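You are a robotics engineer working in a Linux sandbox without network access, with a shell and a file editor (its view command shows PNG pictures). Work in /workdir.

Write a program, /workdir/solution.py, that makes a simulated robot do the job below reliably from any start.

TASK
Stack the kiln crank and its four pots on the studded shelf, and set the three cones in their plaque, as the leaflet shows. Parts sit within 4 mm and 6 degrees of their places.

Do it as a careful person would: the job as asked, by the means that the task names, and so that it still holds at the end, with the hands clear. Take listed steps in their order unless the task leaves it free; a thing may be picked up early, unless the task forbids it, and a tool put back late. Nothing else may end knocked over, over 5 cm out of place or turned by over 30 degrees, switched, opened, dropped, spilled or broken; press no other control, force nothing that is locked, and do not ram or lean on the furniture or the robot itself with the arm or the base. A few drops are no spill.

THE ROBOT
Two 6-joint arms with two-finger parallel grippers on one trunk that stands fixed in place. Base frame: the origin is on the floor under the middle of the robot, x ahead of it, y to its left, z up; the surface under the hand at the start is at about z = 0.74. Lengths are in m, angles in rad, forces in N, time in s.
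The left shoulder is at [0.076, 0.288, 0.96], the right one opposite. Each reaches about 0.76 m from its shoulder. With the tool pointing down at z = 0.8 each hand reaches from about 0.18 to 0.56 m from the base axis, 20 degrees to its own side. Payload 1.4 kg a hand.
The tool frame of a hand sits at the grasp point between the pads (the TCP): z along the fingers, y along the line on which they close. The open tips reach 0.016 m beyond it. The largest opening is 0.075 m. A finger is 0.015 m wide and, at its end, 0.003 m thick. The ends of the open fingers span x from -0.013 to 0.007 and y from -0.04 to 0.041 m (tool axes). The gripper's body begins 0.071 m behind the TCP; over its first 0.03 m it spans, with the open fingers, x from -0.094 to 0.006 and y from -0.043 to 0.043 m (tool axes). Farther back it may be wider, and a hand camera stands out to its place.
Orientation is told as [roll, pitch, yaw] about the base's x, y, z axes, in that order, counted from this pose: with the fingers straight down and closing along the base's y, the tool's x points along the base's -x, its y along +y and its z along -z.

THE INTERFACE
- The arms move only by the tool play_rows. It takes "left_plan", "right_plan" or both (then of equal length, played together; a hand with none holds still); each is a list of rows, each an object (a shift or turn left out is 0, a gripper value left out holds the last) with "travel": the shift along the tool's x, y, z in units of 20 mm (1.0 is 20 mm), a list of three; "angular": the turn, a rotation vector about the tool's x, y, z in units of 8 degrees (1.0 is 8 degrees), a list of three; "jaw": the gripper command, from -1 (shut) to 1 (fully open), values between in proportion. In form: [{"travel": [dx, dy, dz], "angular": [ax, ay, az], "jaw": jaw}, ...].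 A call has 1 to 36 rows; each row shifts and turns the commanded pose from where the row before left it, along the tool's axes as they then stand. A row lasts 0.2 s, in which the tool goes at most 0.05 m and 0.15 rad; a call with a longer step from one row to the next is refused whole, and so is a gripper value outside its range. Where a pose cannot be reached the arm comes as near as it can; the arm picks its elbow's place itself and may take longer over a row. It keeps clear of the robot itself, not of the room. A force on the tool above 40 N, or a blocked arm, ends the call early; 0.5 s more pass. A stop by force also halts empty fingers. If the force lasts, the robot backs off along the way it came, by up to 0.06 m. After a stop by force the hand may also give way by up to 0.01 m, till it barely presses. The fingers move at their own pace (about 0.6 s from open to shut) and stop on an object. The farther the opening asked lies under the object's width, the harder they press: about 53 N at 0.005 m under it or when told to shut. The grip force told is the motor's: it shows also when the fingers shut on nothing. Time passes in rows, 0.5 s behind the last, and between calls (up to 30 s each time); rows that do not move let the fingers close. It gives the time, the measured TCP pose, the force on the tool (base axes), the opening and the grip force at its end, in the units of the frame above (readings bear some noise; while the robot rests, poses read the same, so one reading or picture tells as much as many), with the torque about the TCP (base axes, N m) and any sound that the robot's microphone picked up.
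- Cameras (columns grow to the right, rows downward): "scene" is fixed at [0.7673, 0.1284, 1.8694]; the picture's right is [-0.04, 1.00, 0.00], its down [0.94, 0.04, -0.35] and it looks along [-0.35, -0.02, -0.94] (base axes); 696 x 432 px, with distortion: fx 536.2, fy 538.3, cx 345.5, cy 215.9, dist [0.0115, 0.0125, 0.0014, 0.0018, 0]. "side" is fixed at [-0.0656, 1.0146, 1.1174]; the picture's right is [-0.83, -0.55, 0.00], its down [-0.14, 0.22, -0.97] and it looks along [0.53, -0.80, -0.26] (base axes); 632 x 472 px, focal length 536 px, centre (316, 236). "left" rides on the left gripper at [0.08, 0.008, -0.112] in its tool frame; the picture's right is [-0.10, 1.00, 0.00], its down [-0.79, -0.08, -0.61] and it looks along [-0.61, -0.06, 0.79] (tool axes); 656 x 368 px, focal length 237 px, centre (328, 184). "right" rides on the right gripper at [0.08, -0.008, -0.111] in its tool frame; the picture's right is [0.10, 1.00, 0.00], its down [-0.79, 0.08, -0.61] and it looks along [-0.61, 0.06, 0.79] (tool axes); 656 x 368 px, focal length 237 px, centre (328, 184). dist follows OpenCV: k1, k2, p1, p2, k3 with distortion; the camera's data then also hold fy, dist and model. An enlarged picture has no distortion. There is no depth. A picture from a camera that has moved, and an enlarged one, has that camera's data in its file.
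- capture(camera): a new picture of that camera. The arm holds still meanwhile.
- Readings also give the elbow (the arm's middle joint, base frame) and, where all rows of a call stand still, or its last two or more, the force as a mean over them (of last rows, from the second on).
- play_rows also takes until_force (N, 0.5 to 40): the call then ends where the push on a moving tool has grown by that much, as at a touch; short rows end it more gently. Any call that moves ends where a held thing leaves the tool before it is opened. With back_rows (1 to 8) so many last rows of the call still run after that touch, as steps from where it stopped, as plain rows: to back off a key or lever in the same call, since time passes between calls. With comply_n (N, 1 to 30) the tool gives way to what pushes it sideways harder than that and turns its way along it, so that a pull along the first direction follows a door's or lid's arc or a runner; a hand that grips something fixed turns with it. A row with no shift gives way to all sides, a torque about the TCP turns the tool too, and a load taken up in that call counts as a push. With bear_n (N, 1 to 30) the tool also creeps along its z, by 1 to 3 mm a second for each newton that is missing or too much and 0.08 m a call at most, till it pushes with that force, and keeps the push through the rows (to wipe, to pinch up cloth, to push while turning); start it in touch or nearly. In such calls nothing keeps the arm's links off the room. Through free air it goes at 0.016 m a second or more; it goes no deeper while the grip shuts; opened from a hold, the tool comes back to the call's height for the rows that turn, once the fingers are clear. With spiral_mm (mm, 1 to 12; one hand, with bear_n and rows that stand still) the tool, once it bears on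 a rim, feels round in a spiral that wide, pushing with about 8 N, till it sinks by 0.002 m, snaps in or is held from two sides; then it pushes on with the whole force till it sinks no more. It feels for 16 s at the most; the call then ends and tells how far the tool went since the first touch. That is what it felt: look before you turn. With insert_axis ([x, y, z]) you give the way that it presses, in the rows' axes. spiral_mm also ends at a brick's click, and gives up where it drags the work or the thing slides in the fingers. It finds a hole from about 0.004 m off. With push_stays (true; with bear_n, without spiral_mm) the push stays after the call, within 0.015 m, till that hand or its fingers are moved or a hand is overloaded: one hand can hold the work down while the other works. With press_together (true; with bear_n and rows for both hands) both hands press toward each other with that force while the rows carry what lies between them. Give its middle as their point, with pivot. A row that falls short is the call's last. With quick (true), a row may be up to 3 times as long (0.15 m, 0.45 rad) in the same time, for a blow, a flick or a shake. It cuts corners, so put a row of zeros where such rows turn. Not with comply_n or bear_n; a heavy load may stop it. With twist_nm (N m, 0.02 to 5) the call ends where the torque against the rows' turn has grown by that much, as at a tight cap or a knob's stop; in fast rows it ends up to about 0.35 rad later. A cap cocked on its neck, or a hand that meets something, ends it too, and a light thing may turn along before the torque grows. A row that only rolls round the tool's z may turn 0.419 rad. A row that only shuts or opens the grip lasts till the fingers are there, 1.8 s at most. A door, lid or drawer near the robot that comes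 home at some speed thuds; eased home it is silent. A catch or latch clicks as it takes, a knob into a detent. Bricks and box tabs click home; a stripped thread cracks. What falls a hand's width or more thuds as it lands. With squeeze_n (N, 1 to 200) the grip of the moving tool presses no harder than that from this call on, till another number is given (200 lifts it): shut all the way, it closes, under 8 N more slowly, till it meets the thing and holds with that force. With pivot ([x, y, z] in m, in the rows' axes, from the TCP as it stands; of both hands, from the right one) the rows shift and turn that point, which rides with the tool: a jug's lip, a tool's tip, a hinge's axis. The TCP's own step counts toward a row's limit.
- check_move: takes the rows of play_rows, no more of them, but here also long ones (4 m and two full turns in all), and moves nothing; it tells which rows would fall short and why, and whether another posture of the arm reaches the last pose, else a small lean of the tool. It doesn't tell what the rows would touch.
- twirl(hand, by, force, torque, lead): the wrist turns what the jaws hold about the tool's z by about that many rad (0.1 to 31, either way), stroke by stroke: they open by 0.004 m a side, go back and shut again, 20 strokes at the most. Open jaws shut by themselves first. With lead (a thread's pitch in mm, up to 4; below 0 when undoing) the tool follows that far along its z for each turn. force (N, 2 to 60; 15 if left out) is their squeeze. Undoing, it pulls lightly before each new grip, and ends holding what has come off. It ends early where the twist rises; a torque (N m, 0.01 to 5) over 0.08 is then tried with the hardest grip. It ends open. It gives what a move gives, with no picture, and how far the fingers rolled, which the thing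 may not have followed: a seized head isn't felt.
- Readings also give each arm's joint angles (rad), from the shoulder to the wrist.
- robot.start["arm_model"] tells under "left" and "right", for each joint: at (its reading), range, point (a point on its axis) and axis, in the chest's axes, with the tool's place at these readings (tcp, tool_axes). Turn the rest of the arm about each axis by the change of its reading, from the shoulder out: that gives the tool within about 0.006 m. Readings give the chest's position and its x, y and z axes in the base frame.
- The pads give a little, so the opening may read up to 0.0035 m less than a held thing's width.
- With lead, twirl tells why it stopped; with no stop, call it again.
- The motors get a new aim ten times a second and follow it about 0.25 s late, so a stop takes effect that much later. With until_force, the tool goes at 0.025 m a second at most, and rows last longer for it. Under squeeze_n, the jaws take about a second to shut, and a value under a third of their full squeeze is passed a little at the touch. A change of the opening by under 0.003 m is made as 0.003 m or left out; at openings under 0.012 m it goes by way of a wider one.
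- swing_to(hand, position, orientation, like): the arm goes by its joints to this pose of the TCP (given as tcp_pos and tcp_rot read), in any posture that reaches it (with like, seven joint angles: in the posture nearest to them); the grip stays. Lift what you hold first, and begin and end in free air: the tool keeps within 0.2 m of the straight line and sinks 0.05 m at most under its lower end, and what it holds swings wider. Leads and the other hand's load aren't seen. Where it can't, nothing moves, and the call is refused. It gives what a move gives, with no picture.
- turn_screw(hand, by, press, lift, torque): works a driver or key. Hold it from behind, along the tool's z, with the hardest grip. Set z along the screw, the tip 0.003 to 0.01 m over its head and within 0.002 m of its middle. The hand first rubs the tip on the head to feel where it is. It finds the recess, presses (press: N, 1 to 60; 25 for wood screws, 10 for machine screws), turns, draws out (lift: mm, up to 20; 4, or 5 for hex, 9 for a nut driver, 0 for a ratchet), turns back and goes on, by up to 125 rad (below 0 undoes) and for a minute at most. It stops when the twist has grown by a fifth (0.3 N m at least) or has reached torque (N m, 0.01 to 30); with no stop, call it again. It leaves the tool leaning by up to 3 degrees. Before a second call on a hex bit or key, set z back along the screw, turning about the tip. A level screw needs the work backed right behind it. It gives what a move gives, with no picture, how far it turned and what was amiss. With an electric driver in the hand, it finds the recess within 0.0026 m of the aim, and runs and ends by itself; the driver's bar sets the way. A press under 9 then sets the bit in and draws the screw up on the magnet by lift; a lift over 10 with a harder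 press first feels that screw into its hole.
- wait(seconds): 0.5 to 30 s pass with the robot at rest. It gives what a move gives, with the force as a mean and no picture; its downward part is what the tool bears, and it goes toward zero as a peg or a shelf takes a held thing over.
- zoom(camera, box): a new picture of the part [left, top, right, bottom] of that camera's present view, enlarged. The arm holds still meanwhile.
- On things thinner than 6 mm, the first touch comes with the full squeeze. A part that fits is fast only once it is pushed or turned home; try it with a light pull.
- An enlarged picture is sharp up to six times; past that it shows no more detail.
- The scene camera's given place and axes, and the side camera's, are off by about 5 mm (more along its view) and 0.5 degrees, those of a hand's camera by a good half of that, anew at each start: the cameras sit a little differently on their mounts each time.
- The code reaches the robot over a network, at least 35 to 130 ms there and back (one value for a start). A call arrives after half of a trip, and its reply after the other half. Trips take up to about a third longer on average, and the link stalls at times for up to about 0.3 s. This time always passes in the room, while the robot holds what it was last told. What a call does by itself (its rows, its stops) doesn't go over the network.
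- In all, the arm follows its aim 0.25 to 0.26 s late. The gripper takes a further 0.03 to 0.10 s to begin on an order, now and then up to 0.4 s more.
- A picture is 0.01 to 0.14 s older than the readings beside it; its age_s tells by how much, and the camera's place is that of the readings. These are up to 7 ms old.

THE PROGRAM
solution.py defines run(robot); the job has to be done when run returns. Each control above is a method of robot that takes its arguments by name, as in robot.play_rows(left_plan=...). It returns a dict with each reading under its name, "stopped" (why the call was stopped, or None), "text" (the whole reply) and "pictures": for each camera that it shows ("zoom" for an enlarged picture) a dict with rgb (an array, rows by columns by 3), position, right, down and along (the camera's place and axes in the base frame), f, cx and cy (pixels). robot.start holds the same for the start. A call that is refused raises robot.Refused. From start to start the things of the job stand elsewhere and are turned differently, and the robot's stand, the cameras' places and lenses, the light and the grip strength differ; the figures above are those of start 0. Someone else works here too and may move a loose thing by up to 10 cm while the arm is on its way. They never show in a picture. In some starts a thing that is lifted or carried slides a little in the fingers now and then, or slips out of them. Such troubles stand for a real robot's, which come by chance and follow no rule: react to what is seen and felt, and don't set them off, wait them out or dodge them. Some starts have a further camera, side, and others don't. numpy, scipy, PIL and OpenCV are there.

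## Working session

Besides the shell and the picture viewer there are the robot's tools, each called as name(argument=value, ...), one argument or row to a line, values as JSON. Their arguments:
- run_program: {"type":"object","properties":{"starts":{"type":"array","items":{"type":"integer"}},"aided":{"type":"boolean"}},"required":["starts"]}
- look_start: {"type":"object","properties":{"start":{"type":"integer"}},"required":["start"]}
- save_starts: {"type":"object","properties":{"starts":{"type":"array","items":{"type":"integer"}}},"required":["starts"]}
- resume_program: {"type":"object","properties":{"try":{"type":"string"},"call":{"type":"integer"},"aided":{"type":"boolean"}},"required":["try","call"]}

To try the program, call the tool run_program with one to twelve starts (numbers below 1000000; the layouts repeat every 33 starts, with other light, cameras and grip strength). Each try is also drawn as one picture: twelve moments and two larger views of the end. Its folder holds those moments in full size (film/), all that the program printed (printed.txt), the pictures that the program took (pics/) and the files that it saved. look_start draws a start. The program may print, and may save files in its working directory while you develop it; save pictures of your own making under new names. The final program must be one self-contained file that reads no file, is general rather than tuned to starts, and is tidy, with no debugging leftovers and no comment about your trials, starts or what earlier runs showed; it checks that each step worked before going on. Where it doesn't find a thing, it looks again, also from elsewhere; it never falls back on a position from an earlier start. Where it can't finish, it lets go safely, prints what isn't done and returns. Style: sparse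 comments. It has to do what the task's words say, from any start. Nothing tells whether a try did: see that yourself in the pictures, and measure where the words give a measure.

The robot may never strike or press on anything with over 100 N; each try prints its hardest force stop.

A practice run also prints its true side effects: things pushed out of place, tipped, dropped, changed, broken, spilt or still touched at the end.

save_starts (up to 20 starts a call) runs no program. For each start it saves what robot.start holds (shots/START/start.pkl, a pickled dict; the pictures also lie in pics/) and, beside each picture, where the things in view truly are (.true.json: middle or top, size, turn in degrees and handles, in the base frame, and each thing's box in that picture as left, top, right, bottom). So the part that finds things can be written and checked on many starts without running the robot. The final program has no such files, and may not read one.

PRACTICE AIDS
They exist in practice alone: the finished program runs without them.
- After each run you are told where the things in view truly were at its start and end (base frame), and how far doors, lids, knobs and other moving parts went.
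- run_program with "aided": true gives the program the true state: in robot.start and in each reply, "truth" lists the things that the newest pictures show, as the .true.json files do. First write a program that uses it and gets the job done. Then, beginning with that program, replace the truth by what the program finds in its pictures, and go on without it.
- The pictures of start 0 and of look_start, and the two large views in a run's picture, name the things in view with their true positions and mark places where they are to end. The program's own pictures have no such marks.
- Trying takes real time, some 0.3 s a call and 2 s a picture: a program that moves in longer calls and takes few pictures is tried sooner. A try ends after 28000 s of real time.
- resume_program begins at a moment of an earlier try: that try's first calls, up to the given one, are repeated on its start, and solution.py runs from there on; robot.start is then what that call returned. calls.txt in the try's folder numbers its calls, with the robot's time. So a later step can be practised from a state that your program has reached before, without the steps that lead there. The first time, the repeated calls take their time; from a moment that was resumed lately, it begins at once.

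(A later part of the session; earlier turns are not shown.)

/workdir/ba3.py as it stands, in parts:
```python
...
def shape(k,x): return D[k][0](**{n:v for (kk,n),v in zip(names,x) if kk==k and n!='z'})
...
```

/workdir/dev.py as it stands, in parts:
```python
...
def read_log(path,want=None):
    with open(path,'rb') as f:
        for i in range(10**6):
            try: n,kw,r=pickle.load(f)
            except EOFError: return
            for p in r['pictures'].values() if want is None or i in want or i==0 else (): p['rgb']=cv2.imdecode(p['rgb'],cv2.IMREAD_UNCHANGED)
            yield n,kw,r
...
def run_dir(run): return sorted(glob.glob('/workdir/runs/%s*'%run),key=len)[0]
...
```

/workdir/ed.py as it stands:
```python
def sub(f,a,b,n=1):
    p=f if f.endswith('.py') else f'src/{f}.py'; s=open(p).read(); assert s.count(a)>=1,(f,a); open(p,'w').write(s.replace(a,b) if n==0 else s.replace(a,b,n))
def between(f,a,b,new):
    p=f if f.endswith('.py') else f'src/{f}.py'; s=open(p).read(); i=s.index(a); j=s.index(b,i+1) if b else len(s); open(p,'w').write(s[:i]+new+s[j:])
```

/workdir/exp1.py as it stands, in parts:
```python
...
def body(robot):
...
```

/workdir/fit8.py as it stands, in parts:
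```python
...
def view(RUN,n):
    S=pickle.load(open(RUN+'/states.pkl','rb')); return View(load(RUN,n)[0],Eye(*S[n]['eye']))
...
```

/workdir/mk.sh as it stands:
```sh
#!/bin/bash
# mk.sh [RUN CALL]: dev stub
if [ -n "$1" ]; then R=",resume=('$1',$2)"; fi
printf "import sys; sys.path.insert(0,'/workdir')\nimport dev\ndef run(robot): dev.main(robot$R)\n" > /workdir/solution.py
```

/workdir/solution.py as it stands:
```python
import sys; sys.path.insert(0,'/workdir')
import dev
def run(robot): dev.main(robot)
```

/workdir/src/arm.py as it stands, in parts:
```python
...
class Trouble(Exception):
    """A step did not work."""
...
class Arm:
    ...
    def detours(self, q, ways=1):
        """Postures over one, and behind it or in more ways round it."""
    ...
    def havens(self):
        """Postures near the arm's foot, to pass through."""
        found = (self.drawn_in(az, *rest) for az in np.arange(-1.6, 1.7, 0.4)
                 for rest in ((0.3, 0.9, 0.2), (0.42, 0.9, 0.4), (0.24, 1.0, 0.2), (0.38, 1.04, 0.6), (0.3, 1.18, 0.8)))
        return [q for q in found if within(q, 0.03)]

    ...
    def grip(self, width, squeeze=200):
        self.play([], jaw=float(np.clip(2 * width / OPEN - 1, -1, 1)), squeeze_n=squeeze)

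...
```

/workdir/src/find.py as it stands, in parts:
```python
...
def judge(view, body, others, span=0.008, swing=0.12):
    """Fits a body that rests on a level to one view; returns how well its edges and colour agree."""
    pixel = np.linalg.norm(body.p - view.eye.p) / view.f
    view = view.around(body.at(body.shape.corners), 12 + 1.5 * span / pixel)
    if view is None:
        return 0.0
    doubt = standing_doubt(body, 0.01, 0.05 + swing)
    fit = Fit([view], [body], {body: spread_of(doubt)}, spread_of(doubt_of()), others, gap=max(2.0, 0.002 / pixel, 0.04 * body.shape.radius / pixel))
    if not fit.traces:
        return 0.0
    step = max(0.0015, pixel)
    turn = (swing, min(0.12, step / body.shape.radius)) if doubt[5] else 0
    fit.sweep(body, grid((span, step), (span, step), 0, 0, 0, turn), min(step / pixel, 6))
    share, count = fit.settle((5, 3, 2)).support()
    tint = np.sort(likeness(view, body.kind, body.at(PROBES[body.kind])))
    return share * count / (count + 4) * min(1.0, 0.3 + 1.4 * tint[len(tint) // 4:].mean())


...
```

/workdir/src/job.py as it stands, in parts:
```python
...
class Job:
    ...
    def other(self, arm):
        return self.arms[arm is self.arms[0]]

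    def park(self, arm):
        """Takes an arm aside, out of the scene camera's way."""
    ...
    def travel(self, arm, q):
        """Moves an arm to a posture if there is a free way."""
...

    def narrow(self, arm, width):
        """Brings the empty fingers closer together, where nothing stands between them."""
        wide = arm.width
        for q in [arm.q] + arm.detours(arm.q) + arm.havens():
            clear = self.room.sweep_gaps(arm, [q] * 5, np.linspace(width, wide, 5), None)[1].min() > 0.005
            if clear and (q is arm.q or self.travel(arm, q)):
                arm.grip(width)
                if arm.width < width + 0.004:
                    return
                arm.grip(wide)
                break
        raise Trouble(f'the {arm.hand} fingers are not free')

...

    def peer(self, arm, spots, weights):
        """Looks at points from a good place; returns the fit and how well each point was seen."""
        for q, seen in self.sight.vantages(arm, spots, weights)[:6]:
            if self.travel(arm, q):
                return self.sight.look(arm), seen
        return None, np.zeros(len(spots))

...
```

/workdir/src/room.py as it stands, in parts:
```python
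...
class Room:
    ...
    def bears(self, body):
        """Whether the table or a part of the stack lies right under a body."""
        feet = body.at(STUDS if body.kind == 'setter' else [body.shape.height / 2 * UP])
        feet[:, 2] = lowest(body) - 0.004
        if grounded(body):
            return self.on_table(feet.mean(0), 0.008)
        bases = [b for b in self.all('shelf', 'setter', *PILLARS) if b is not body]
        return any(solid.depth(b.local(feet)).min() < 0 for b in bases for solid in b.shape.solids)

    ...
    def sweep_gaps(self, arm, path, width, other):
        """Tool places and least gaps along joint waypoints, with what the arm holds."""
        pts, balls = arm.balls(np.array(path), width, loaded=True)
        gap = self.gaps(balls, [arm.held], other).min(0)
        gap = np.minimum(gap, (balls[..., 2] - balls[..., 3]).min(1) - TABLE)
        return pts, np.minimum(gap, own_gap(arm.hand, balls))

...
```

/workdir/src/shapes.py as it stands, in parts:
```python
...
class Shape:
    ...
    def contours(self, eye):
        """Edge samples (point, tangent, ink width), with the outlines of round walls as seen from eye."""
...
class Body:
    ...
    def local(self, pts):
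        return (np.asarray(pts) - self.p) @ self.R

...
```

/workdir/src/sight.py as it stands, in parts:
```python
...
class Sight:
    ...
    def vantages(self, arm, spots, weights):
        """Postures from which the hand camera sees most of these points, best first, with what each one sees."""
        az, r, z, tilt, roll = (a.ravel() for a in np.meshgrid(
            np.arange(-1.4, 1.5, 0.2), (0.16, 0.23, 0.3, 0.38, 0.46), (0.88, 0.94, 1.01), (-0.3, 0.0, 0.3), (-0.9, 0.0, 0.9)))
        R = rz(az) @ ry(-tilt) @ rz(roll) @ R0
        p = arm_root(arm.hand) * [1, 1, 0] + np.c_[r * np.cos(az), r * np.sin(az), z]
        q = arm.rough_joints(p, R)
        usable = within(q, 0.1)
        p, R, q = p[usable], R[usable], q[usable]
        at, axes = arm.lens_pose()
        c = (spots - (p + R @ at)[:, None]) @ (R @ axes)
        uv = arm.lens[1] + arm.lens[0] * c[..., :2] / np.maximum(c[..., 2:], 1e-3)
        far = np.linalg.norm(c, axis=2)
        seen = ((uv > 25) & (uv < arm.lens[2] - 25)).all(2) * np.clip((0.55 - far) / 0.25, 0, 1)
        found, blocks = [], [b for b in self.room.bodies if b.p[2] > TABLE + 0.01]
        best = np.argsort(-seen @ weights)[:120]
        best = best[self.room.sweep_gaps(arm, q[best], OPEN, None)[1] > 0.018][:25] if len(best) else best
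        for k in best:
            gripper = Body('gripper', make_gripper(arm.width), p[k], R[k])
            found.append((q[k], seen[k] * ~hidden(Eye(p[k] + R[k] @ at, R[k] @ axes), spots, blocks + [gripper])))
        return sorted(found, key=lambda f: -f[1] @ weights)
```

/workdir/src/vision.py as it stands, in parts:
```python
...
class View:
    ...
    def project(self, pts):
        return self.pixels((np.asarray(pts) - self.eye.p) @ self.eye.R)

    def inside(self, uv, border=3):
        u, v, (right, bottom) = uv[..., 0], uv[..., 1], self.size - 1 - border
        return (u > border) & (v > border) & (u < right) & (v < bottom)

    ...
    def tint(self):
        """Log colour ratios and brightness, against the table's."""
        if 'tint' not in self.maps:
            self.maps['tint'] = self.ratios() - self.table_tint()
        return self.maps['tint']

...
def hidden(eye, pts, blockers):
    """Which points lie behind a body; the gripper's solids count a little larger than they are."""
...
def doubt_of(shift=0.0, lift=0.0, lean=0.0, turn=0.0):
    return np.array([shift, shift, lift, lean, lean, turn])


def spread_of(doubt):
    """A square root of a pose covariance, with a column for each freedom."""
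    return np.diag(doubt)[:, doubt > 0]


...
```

```bash
cd /workdir && while pgrep -f hunts.py >/dev/null; do sleep 5; done; ls tmp/hunts_*; tail -3 tmp/h1.txt; python hunts2.py
```

```text
tmp/hunts_030_start14.pkl
tmp/hunts_030_start29.pkl
030_start29 686 709 3 [688, 708, 709]
030_start29 716 742 4 [718, 739, 742]
030_start29 909 921 2 [918, 921]
0 start14 154 scene tall [606.  95. 740.] d  5 tilt0/0 share 0.92 count 116/116 tint 0.87 px 0.45 score 0.89
1 start14 552 left short [661. 112. 768.] d135 tilt0/90 share 0.92 count 15/109 tint 0.49 px 0.62 score 0.76
2 start16 269 scene short [523. -94. 740.] d  3 tilt0/0 share 0.93 count 106/106 tint 0.79 px 0.73 score 0.90
3 start16 442 scene green [ 459. -219.  740.] d  2 tilt0/0 share 0.95 count 182/182 tint 0.64 px 0.76 score 0.93
4 start25 541 scene yellow [ 282. -267.  781.] ? share 0.67 count 146/146 tint 0.89 px 0.53 score 0.65
5 start30 274 left short [ 472. -311.  752.] d 37 tilt0/90 share 0.65 count 36/152 tint 0.67 px 0.48 score 0.62
6 start30 305 left short [408. 110. 752.] d  1 tilt90/90 share 0.81 count 135/135 tint 0.78 px 0.25 score 0.78
7 start30 332 scene short [ 379. -136.  752.] d  1 tilt90/90 share 0.89 count 120/120 tint 0.70 px 0.46 score 0.86
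8 start30 487 scene setter [600. 355. 740.] d 17 tilt0/0 share 0.94 count 252/252 tint 0.92 px 0.67 score 0.93
9 start31 212 scene pink [ 424. -153.  740.] d  7 tilt0/0 share 0.96 count 180/180 tint 0.61 px 0.47 score 0.94
10 start31 495 scene short [480. -58. 740.] d  8 tilt0/0 share 0.96 count 102/102 tint 0.79 px 0.46 score 0.92
11 start32 152 scene tall [648. -40. 740.] d  5 tilt0/0 share 0.93 count 107/107 tint 0.82 px 0.39 score 0.90
12 start32 161 right tall [573. 210. 740.] d 47 tilt0/0 share 0.99 count 17/267 tint 0.90 px 0.84 score 0.80
13 start32 172 left tall [699.  70. 740.] d 38 tilt0/0 share 0.98 count 8/142 tint 0.95 px 0.35 score 0.59
14 start6 634 left plaque [600. 125. 854.] ? share 0.74 count 41/71 tint 0.48 px 0.48 score 0.66
15 start29 143 scene tall [380. -72. 740.] d  9 tilt0/0 share 0.92 count 119/119 tint 0.77 px 0.46 score 0.89
16 start29 160 scene tall [345. -50. 752.] d  9 tilt90/90 share 0.97 count 152/152 tint 0.74 px 0.45 score 0.94
17 start29 452 scene setter [441. 633. 752.] d 27 tilt0/0 share 0.81 count 262/262 tint 0.89 px 0.70 score 0.80
18 start29 474 scene short [514.  67. 752.] d  8 tilt90/90 share 0.90 count 115/115 tint 0.71 px 0.46 score 0.87
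19 start29 477 left short [504. -77. 752.] d 48 tilt0/90 share 0.63 count 12/168 tint 0.81 px 0.43 score 0.30
20 start29 482 left short [273. -53. 752.] d 47 tilt0/90 share 0.90 count 32/157 tint 0.86 px 0.42 score 0.83
22 start29 524 left short [569. 245. 850.] d142 tilt90/90 share 0.90 count 17/170 tint 0.44 px 0.35 score 0.42
23 start29 529 left short [424. -75. 752.] d 41 tilt0/90 share 0.97 count 35/182 tint 0.94 px 0.56 score 0.87
24 start29 551 right short [ 448. -178.  752.] d101 tilt91/90 share 0.89 count 11/110 tint 0.81 px 0.27 score 0.63
25 start29 560 scene setter [441. 633. 752.] d 27 tilt0/0 share 0.84 count 262/262 tint 0.89 px 0.70 score 0.83
26 start29 576 left short [273. -53. 752.] d 46 tilt0/90 share 0.87 count 29/159 tint 0.82 px 0.42 score 0.79
27 start29 581 left short [497. -67. 752.] d 37 tilt0/90 share 0.97 count 39/183 tint 0.75 px 0.44 score 0.88
28 start29 609 left short [427. -86. 752.] d 51 tilt0/90 share 0.80 count 18/181 tint 0.91 px 0.56 score 0.66
29 start29 610 left short [499. -74. 752.] d 45 tilt0/90 share 0.90 count 27/165 tint 0.95 px 0.57 score 0.79
31 start29 637 left short [502. -74. 752.] d 45 tilt0/90 share 0.94 count 34/190 tint 0.96 px 0.48 score 0.84
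32 start29 646 left short [275. -52. 752.] d 45 tilt0/90 share 0.97 count 23/157 tint 0.83 px 0.45 score 0.83
34 start29 675 left short [500. -78. 752.] d 49 tilt0/90 share 0.69 count 34/164 tint 0.95 px 0.58 score 0.63
35 start29 676 left short [426. -86. 752.] d 51 tilt0/90 share 0.73 count 39/182 tint 0.86 px 0.56 score 0.62
36 start29 688 right short [ 426. -201.  752.] d 99 tilt91/90 share 0.89 count 16/112 tint 0.82 px 0.26 score 0.71
37 start29 708 left short [428. -88. 752.] d 54 tilt0/90 share 0.82 count 35/183 tint 0.92 px 0.57 score 0.74
38 start29 709 left short [503. -82. 752.] d 53 tilt0/90 share 0.85 count 30/165 tint 0.95 px 0.58 score 0.77
39 start29 718 right short [ 430. -212.  752.] d122 tilt90/90 share 0.89 count 16/111 tint 0.90 px 0.26 score 0.71
41 start29 739 left short [428. -90. 752.] d 55 tilt0/90 share 0.70 count 18/181 tint 0.92 px 0.57 score 0.71
42 start29 742 left short [612. 209. 740.] d 58 tilt90/0 share 0.84 count 35/163 tint 0.42 px 0.49 score 0.70
43 start29 918 scene short [492. 273. 756.] d 86 tilt0/0 share 0.97 count 15/102 tint 0.70 px 0.46 score 0.76
44 start29 921 left short [512. 237. 756.] d101 tilt0/0 share 0.76 count 32/139 tint 0.59 px 0.35 score 0.68
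```

View /workdir/tmp/a.png

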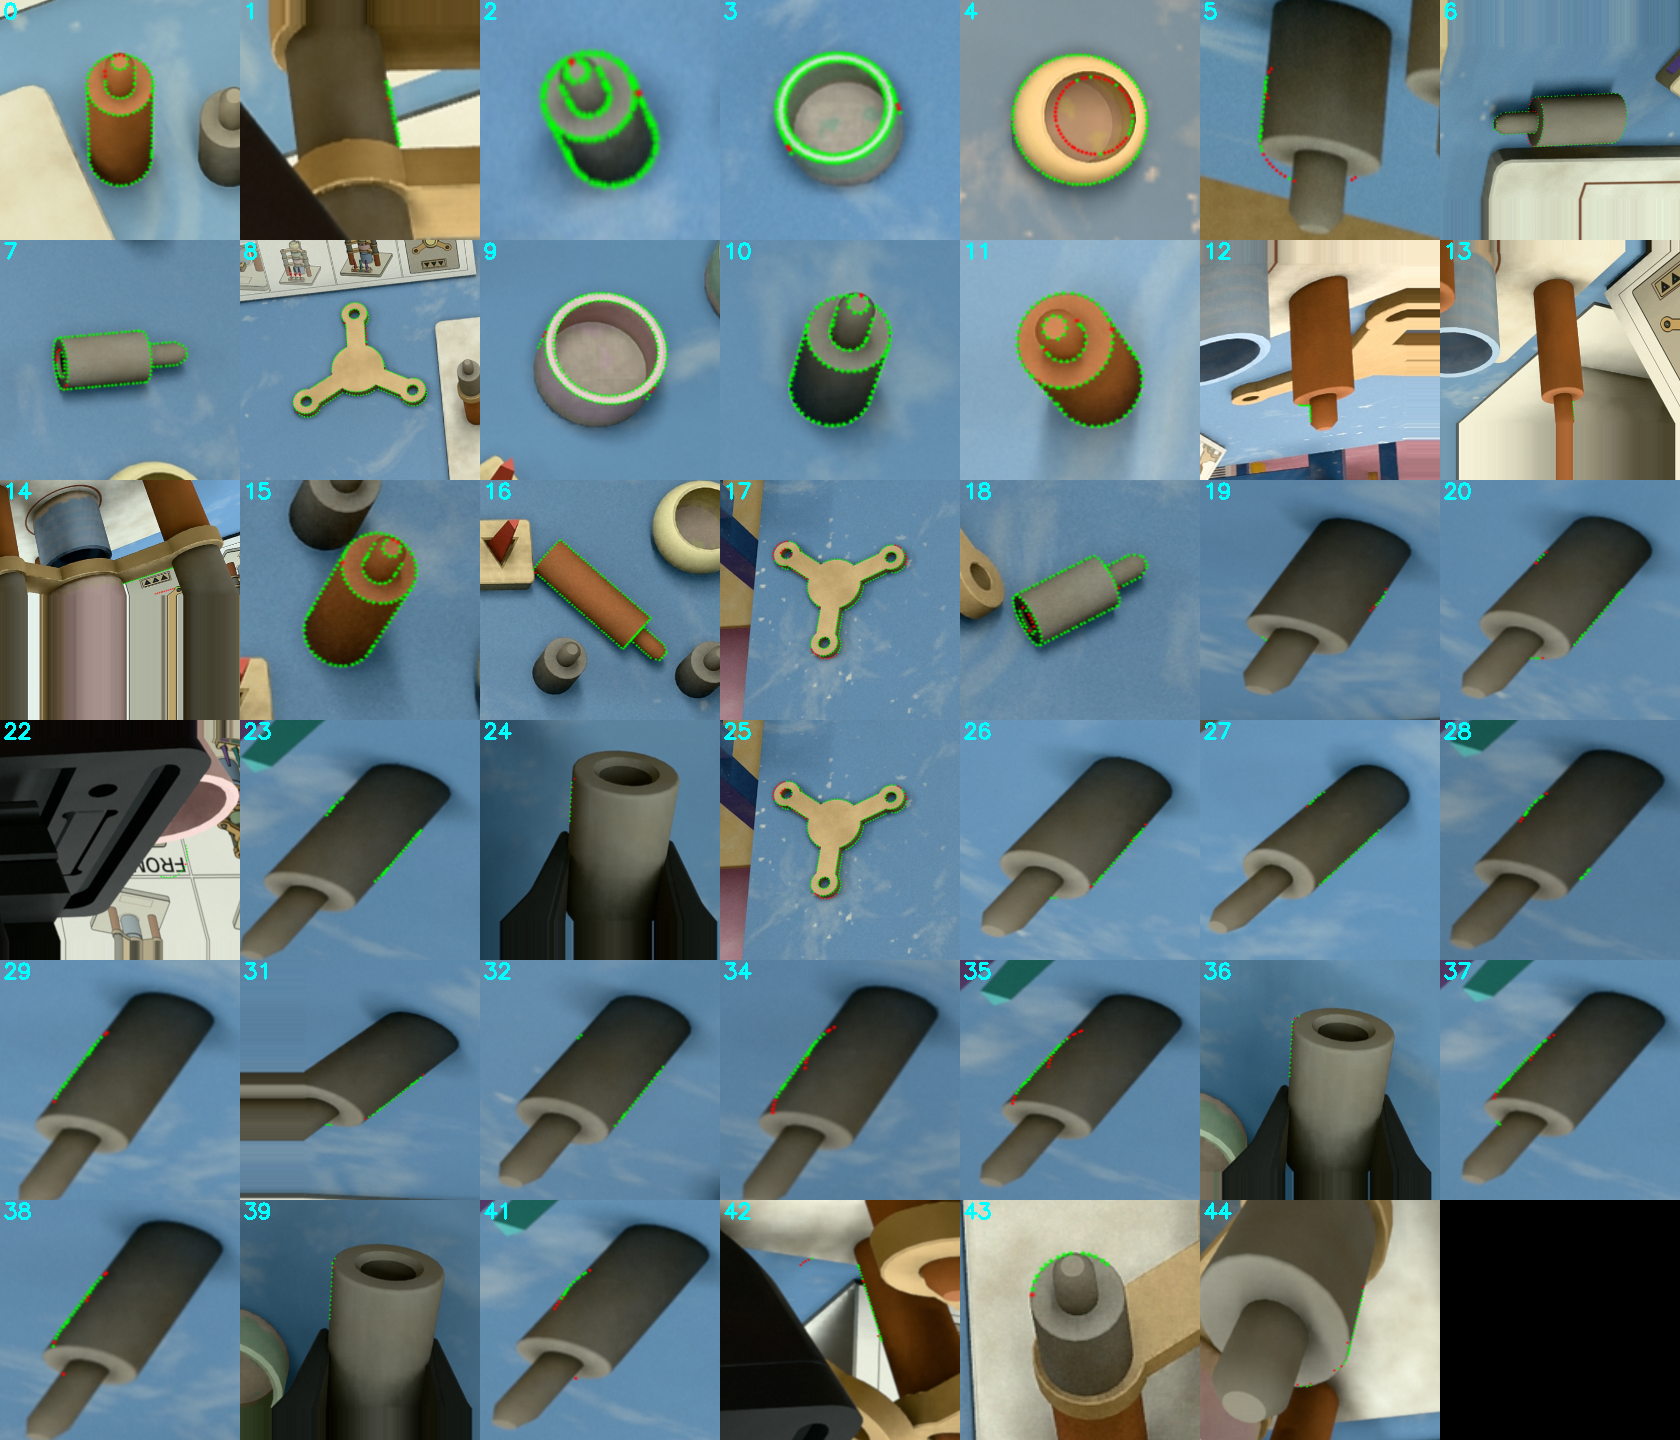

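```bash
cd /workdir && python - <<'E'
from ed import *
sub('find',"""    return share * count / (count + 4) * min(1.0, 0.3 + 1.4 * tint[len(tint) // 4:].mean())
""","""    rim = body.at(body.shape.contours(body.local(view.eye.p))[:, :3])
    shown = view.inside(view.project(rim)) & ~hidden(view.eye, rim, [b for b in others if b is not body])
    return share * count / (count + 4) * min(1.0, 0.3 + 1.4 * tint[len(tint) // 4:].mean()) * min(1.0, 2 * shown.mean())
""")
sub('find',"""    fit = Fit([view], [body], {body: spread_of(doubt)}, spread_of(doubt_of()), others, gap=max(2.0, 0.002 / pixel, 0.04 * body.shape.radius / pixel))
""","""    gap = max(2.0, 0.002 / pixel, 0.04 * body.shape.radius / pixel)
    fit = Fit([view], [body], {body: spread_of(doubt)}, spread_of(doubt_of()), others, gap=gap)
""")
sub('room',"""*PILLARS) if b is not body]""","""*PILLARS) if b.kind != body.kind]""")
E
python hunts2.py | awk '{print $1,$NF}' | tr '\n' ';'; echo; cat > trk.py <<'E'
# trk.py RUN a b kind: true places of parts of a kind that change
import sys; from dev import read_log,run_dir; from truth import NAMES; import numpy as np
run=sys.argv[1]; a,b=map(int,sys.argv[2:4]); last=set()
for i,(n,kw,r) in enumerate(read_log(run_dir(run)+'/log.pkl',())):
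    if i>b: break
    if i<a-1 or not r.get('truth'): continue
    s={'%s%s t%d'%(NAMES[t['name']][:2],','.join('%d'%round(v*1000) for v in t['centre']),t['tilt']) for t in r['truth']}
    h='left' if 'left_plan' in kw else 'right'
    if i>=a: print(i,n,h if n=='play_rows' else kw.get('camera',''),r.get('time',''),r.get(h+'_tcp_pos',''),r.get(h+'_width',''),sorted(s-last)[:4])
    last=s
E
python trk.py 030_start29 143 149;python trk.py 030_start32 151 158
```

```text
0 0.89;1 0.18;2 0.90;3 0.93;4 0.65;5 0.25;6 0.78;7 0.86;8 0.93;9 0.94;10 0.92;11 0.90;12 0.08;13 0.04;14 0.26;15 0.89;16 0.94;17 0.80;18 0.87;19 0.11;20 0.29;22 0.04;23 0.31;24 0.11;25 0.83;26 0.25;27 0.31;28 0.21;29 0.25;31 0.26;32 0.26;34 0.25;35 0.25;36 0.16;37 0.25;38 0.26;39 0.15;41 0.25;42 0.40;43 0.13;44 0.29;
143 zoom scene    []
144 play_rows left 262.4 [0.4088, -0.0447, 0.8513] 0.0 []
145 play_rows left 263.9 [0.3842, -0.0711, 0.8443] 0.0 ['ta385,-69,786 t5']
146 play_rows left 265.0 [0.3836, -0.0712, 0.8423] 0.0442 ['ta319,-75,753 t89']
147 capture left    ['ta319,-75,753 t90']
148 zoom left    []
149 wait  269.1 [0.0541, -0.539, 1.0] 0.075 []
151 zoom scene    []
152 zoom scene    []
153 play_rows right 283.9 [0.5782, -0.2952, 1.0727] 0.0 []
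154 play_rows right 287.2 [0.6495, -0.0383, 0.8553] 0.0 ['ta653,-40,785 t1']
155 play_rows right 288.2 [0.6496, -0.0371, 0.8523] 0.0445 ['ta619,-8,766 t77']
156 capture right    ['ta614,-11,765 t77']
157 zoom right    ['sh530,-53,770 t0', 'ta556,-49,752 t90']
158 wait  291.7 [0.6495, -0.0371, 0.8523] 0.0445 []
```

```bash
cd /workdir && python - <<'E'
from ed import *
between('job',"    def narrow(self, arm, width):","    def peer(",'''    def spread(self, arm, width):
        """Brings the empty fingers to an opening, at a place where nothing is in their way."""
        former = arm.width
        for q in [arm.q] + arm.detours(arm.q) + arm.havens():
            clear = self.room.sweep_gaps(arm, [q] * 5, np.linspace(width, former, 5), None)[1].min() > 0.005
            if clear and (q is arm.q or self.travel(arm, q)):
                arm.grip(width)
                if abs(arm.width - width) < 0.004:
                    return
                arm.grip(former)
                break
        raise Trouble(f'the {arm.hand} fingers are not free')

    def go(self, arm, q, width=None):
        """Brings an arm to a posture, and its empty fingers to an opening."""
        self.park(self.other(arm))
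        self.busy = arm
        if width is not None:
            now, then = self.room.sweep_gaps(arm, [q, q], [arm.width, width], None)[1]
            if width < arm.width - 0.002 or now < min(then - 0.002, 0.003):
                self.spread(arm, width)
        if not self.travel(arm, q):
            raise Trouble(f'the {arm.hand} arm has no free way')
        if width is not None and width > arm.width + 0.002:
            arm.grip(width)

''')
sub('sight',"q[best], OPEN, None)","q[best], arm.width, None)")
E
grep -n "def peer" -B3 -A2 src/job.py; time python falltest.py tall,short 4 30 14 32 6 3 2>&1 | tail -20
```

```text
116-        if width is not None and width > arm.width + 0.002:
117-            arm.grip(width)
118-
119:    def peer(self, arm, spots, weights):
120-        """Looks at points from a good place; returns the fit and how well each point was seen."""
121-        for q, seen in self.sight.vantages(arm, spots, weights)[:6]:
30 short 1 at [635.  41.] yaw -46: (0s) NONE(takes [0, 0])
30 short 1 at [ 663. -139.] yaw 99: (0s) NONE(takes [0, 0])
30 short 1 at [583. -17.] yaw -46: (0s) NONE(takes [0, 0])
30 short 1 at [659. -68.] yaw 118: (0s) NONE(takes [0, 0])
14 tall 1 at [465.  67.] yaw -99: (0s) NONE(takes [0, 0])
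14 tall 1 at [502.  86.] yaw -2: (0s) NONE(takes [0, 0])
14 tall 1 at [418.  57.] yaw -167: (0s) NONE(takes [0, 0])
14 short 1 at [663. 127.] yaw 83: (0s) NONE(takes [0, 0])
14 short 1 at [637.  28.] yaw -42: (0s) NONE(takes [0, 0])
32 tall 1 at [581. -10.] yaw -115: (0s) NONE(takes [0, 0])
32 short 1 at [433.  48.] yaw -137: (0s) NONE(takes [0, 0])
32 short 1 at [ 655. -124.] yaw 94: (0s) NONE(takes [0, 0])
6 tall 1 at [665. -42.] yaw -100: (0s) NONE(takes [0, 0])
6 tall 1 at [ 647. -161.] yaw -132: (0s) NONE(takes [0, 0])
6 tall 1 at [591. -51.] yaw -105: (0s) NONE(takes [0, 0])
6 short 1 at [517. 225.] yaw -165: (0s) NONE(takes [0, 0])
3 short 1 at [612. -77.] yaw 111: (0s) NONE(takes [0, 0])
('tall', 1) 13 20
('short', 1) 30 40
real	1m50.937s
user	2m34.455s
sys	0m1.903s
```

```bash
cd /workdir && ls && wc -l src/* && cat build.py && cat mk.sh
```

```text
__pycache__
acc.py
ba.py
ba2.py
ba3.py
bak
build.py
cal1.py
cal2.py
cal3.py
cal4.py
cal5.py
calls.py
col.py
col2.py
col3.py
cone1.py
conelag.py
crop.py
dbg1.py
det1.py
dev.py
devlib.py
drift.py
drops.py
ed.py
ex.sh
ex6.py
ex6.sh
ex8.sh
exp1.py
exp2.py
exp3.py
exp4.py
exp5.py
exp6.py
exp7.py
exp8.py
exp9.py
falltest.py
final.py
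fing.py
fing2.py
fit8.py
fit8b.py
furn.py
furn2.py
furn3.py
furn4.py
grip0.py
hunts.py
hunts2.py
inhand.py
inhand2.py
jams.py
keep.py
lag1.py
lag2.py
lag3.py
lay.py
mapdraw.py
maps.py
meas0.py
mk.sh
montage.py
mos.py
moves.py
numfit.py
offline1.py
ortho0.py
out.txt
over.py
pics
pics.py
plantest.py
plantest2.py
potmove.py
prior.py
rat2.py
rattle.py
rel.py
runs
sagdata.py
sagfit.py
sagfit2.py
sagfit3.py
sagfit4.py
setr.py
shots
sm.sh
solution.py
src
start0
state.py
stitch.py
stk.py
surv.py
t.py
t2.py
tmp
tri.py
trk.py
truth.py
viz.py
y1.py
y2.py
      0 src/__pycache__
    298 src/arm.py
    152 src/find.py
    502 src/job.py
    117 src/kin.py
    223 src/plan.py
    159 src/room.py
    303 src/shapes.py
    332 src/sight.py
    334 src/vision.py
   2420 totalwc: src/__pycache__: Is a directory
```

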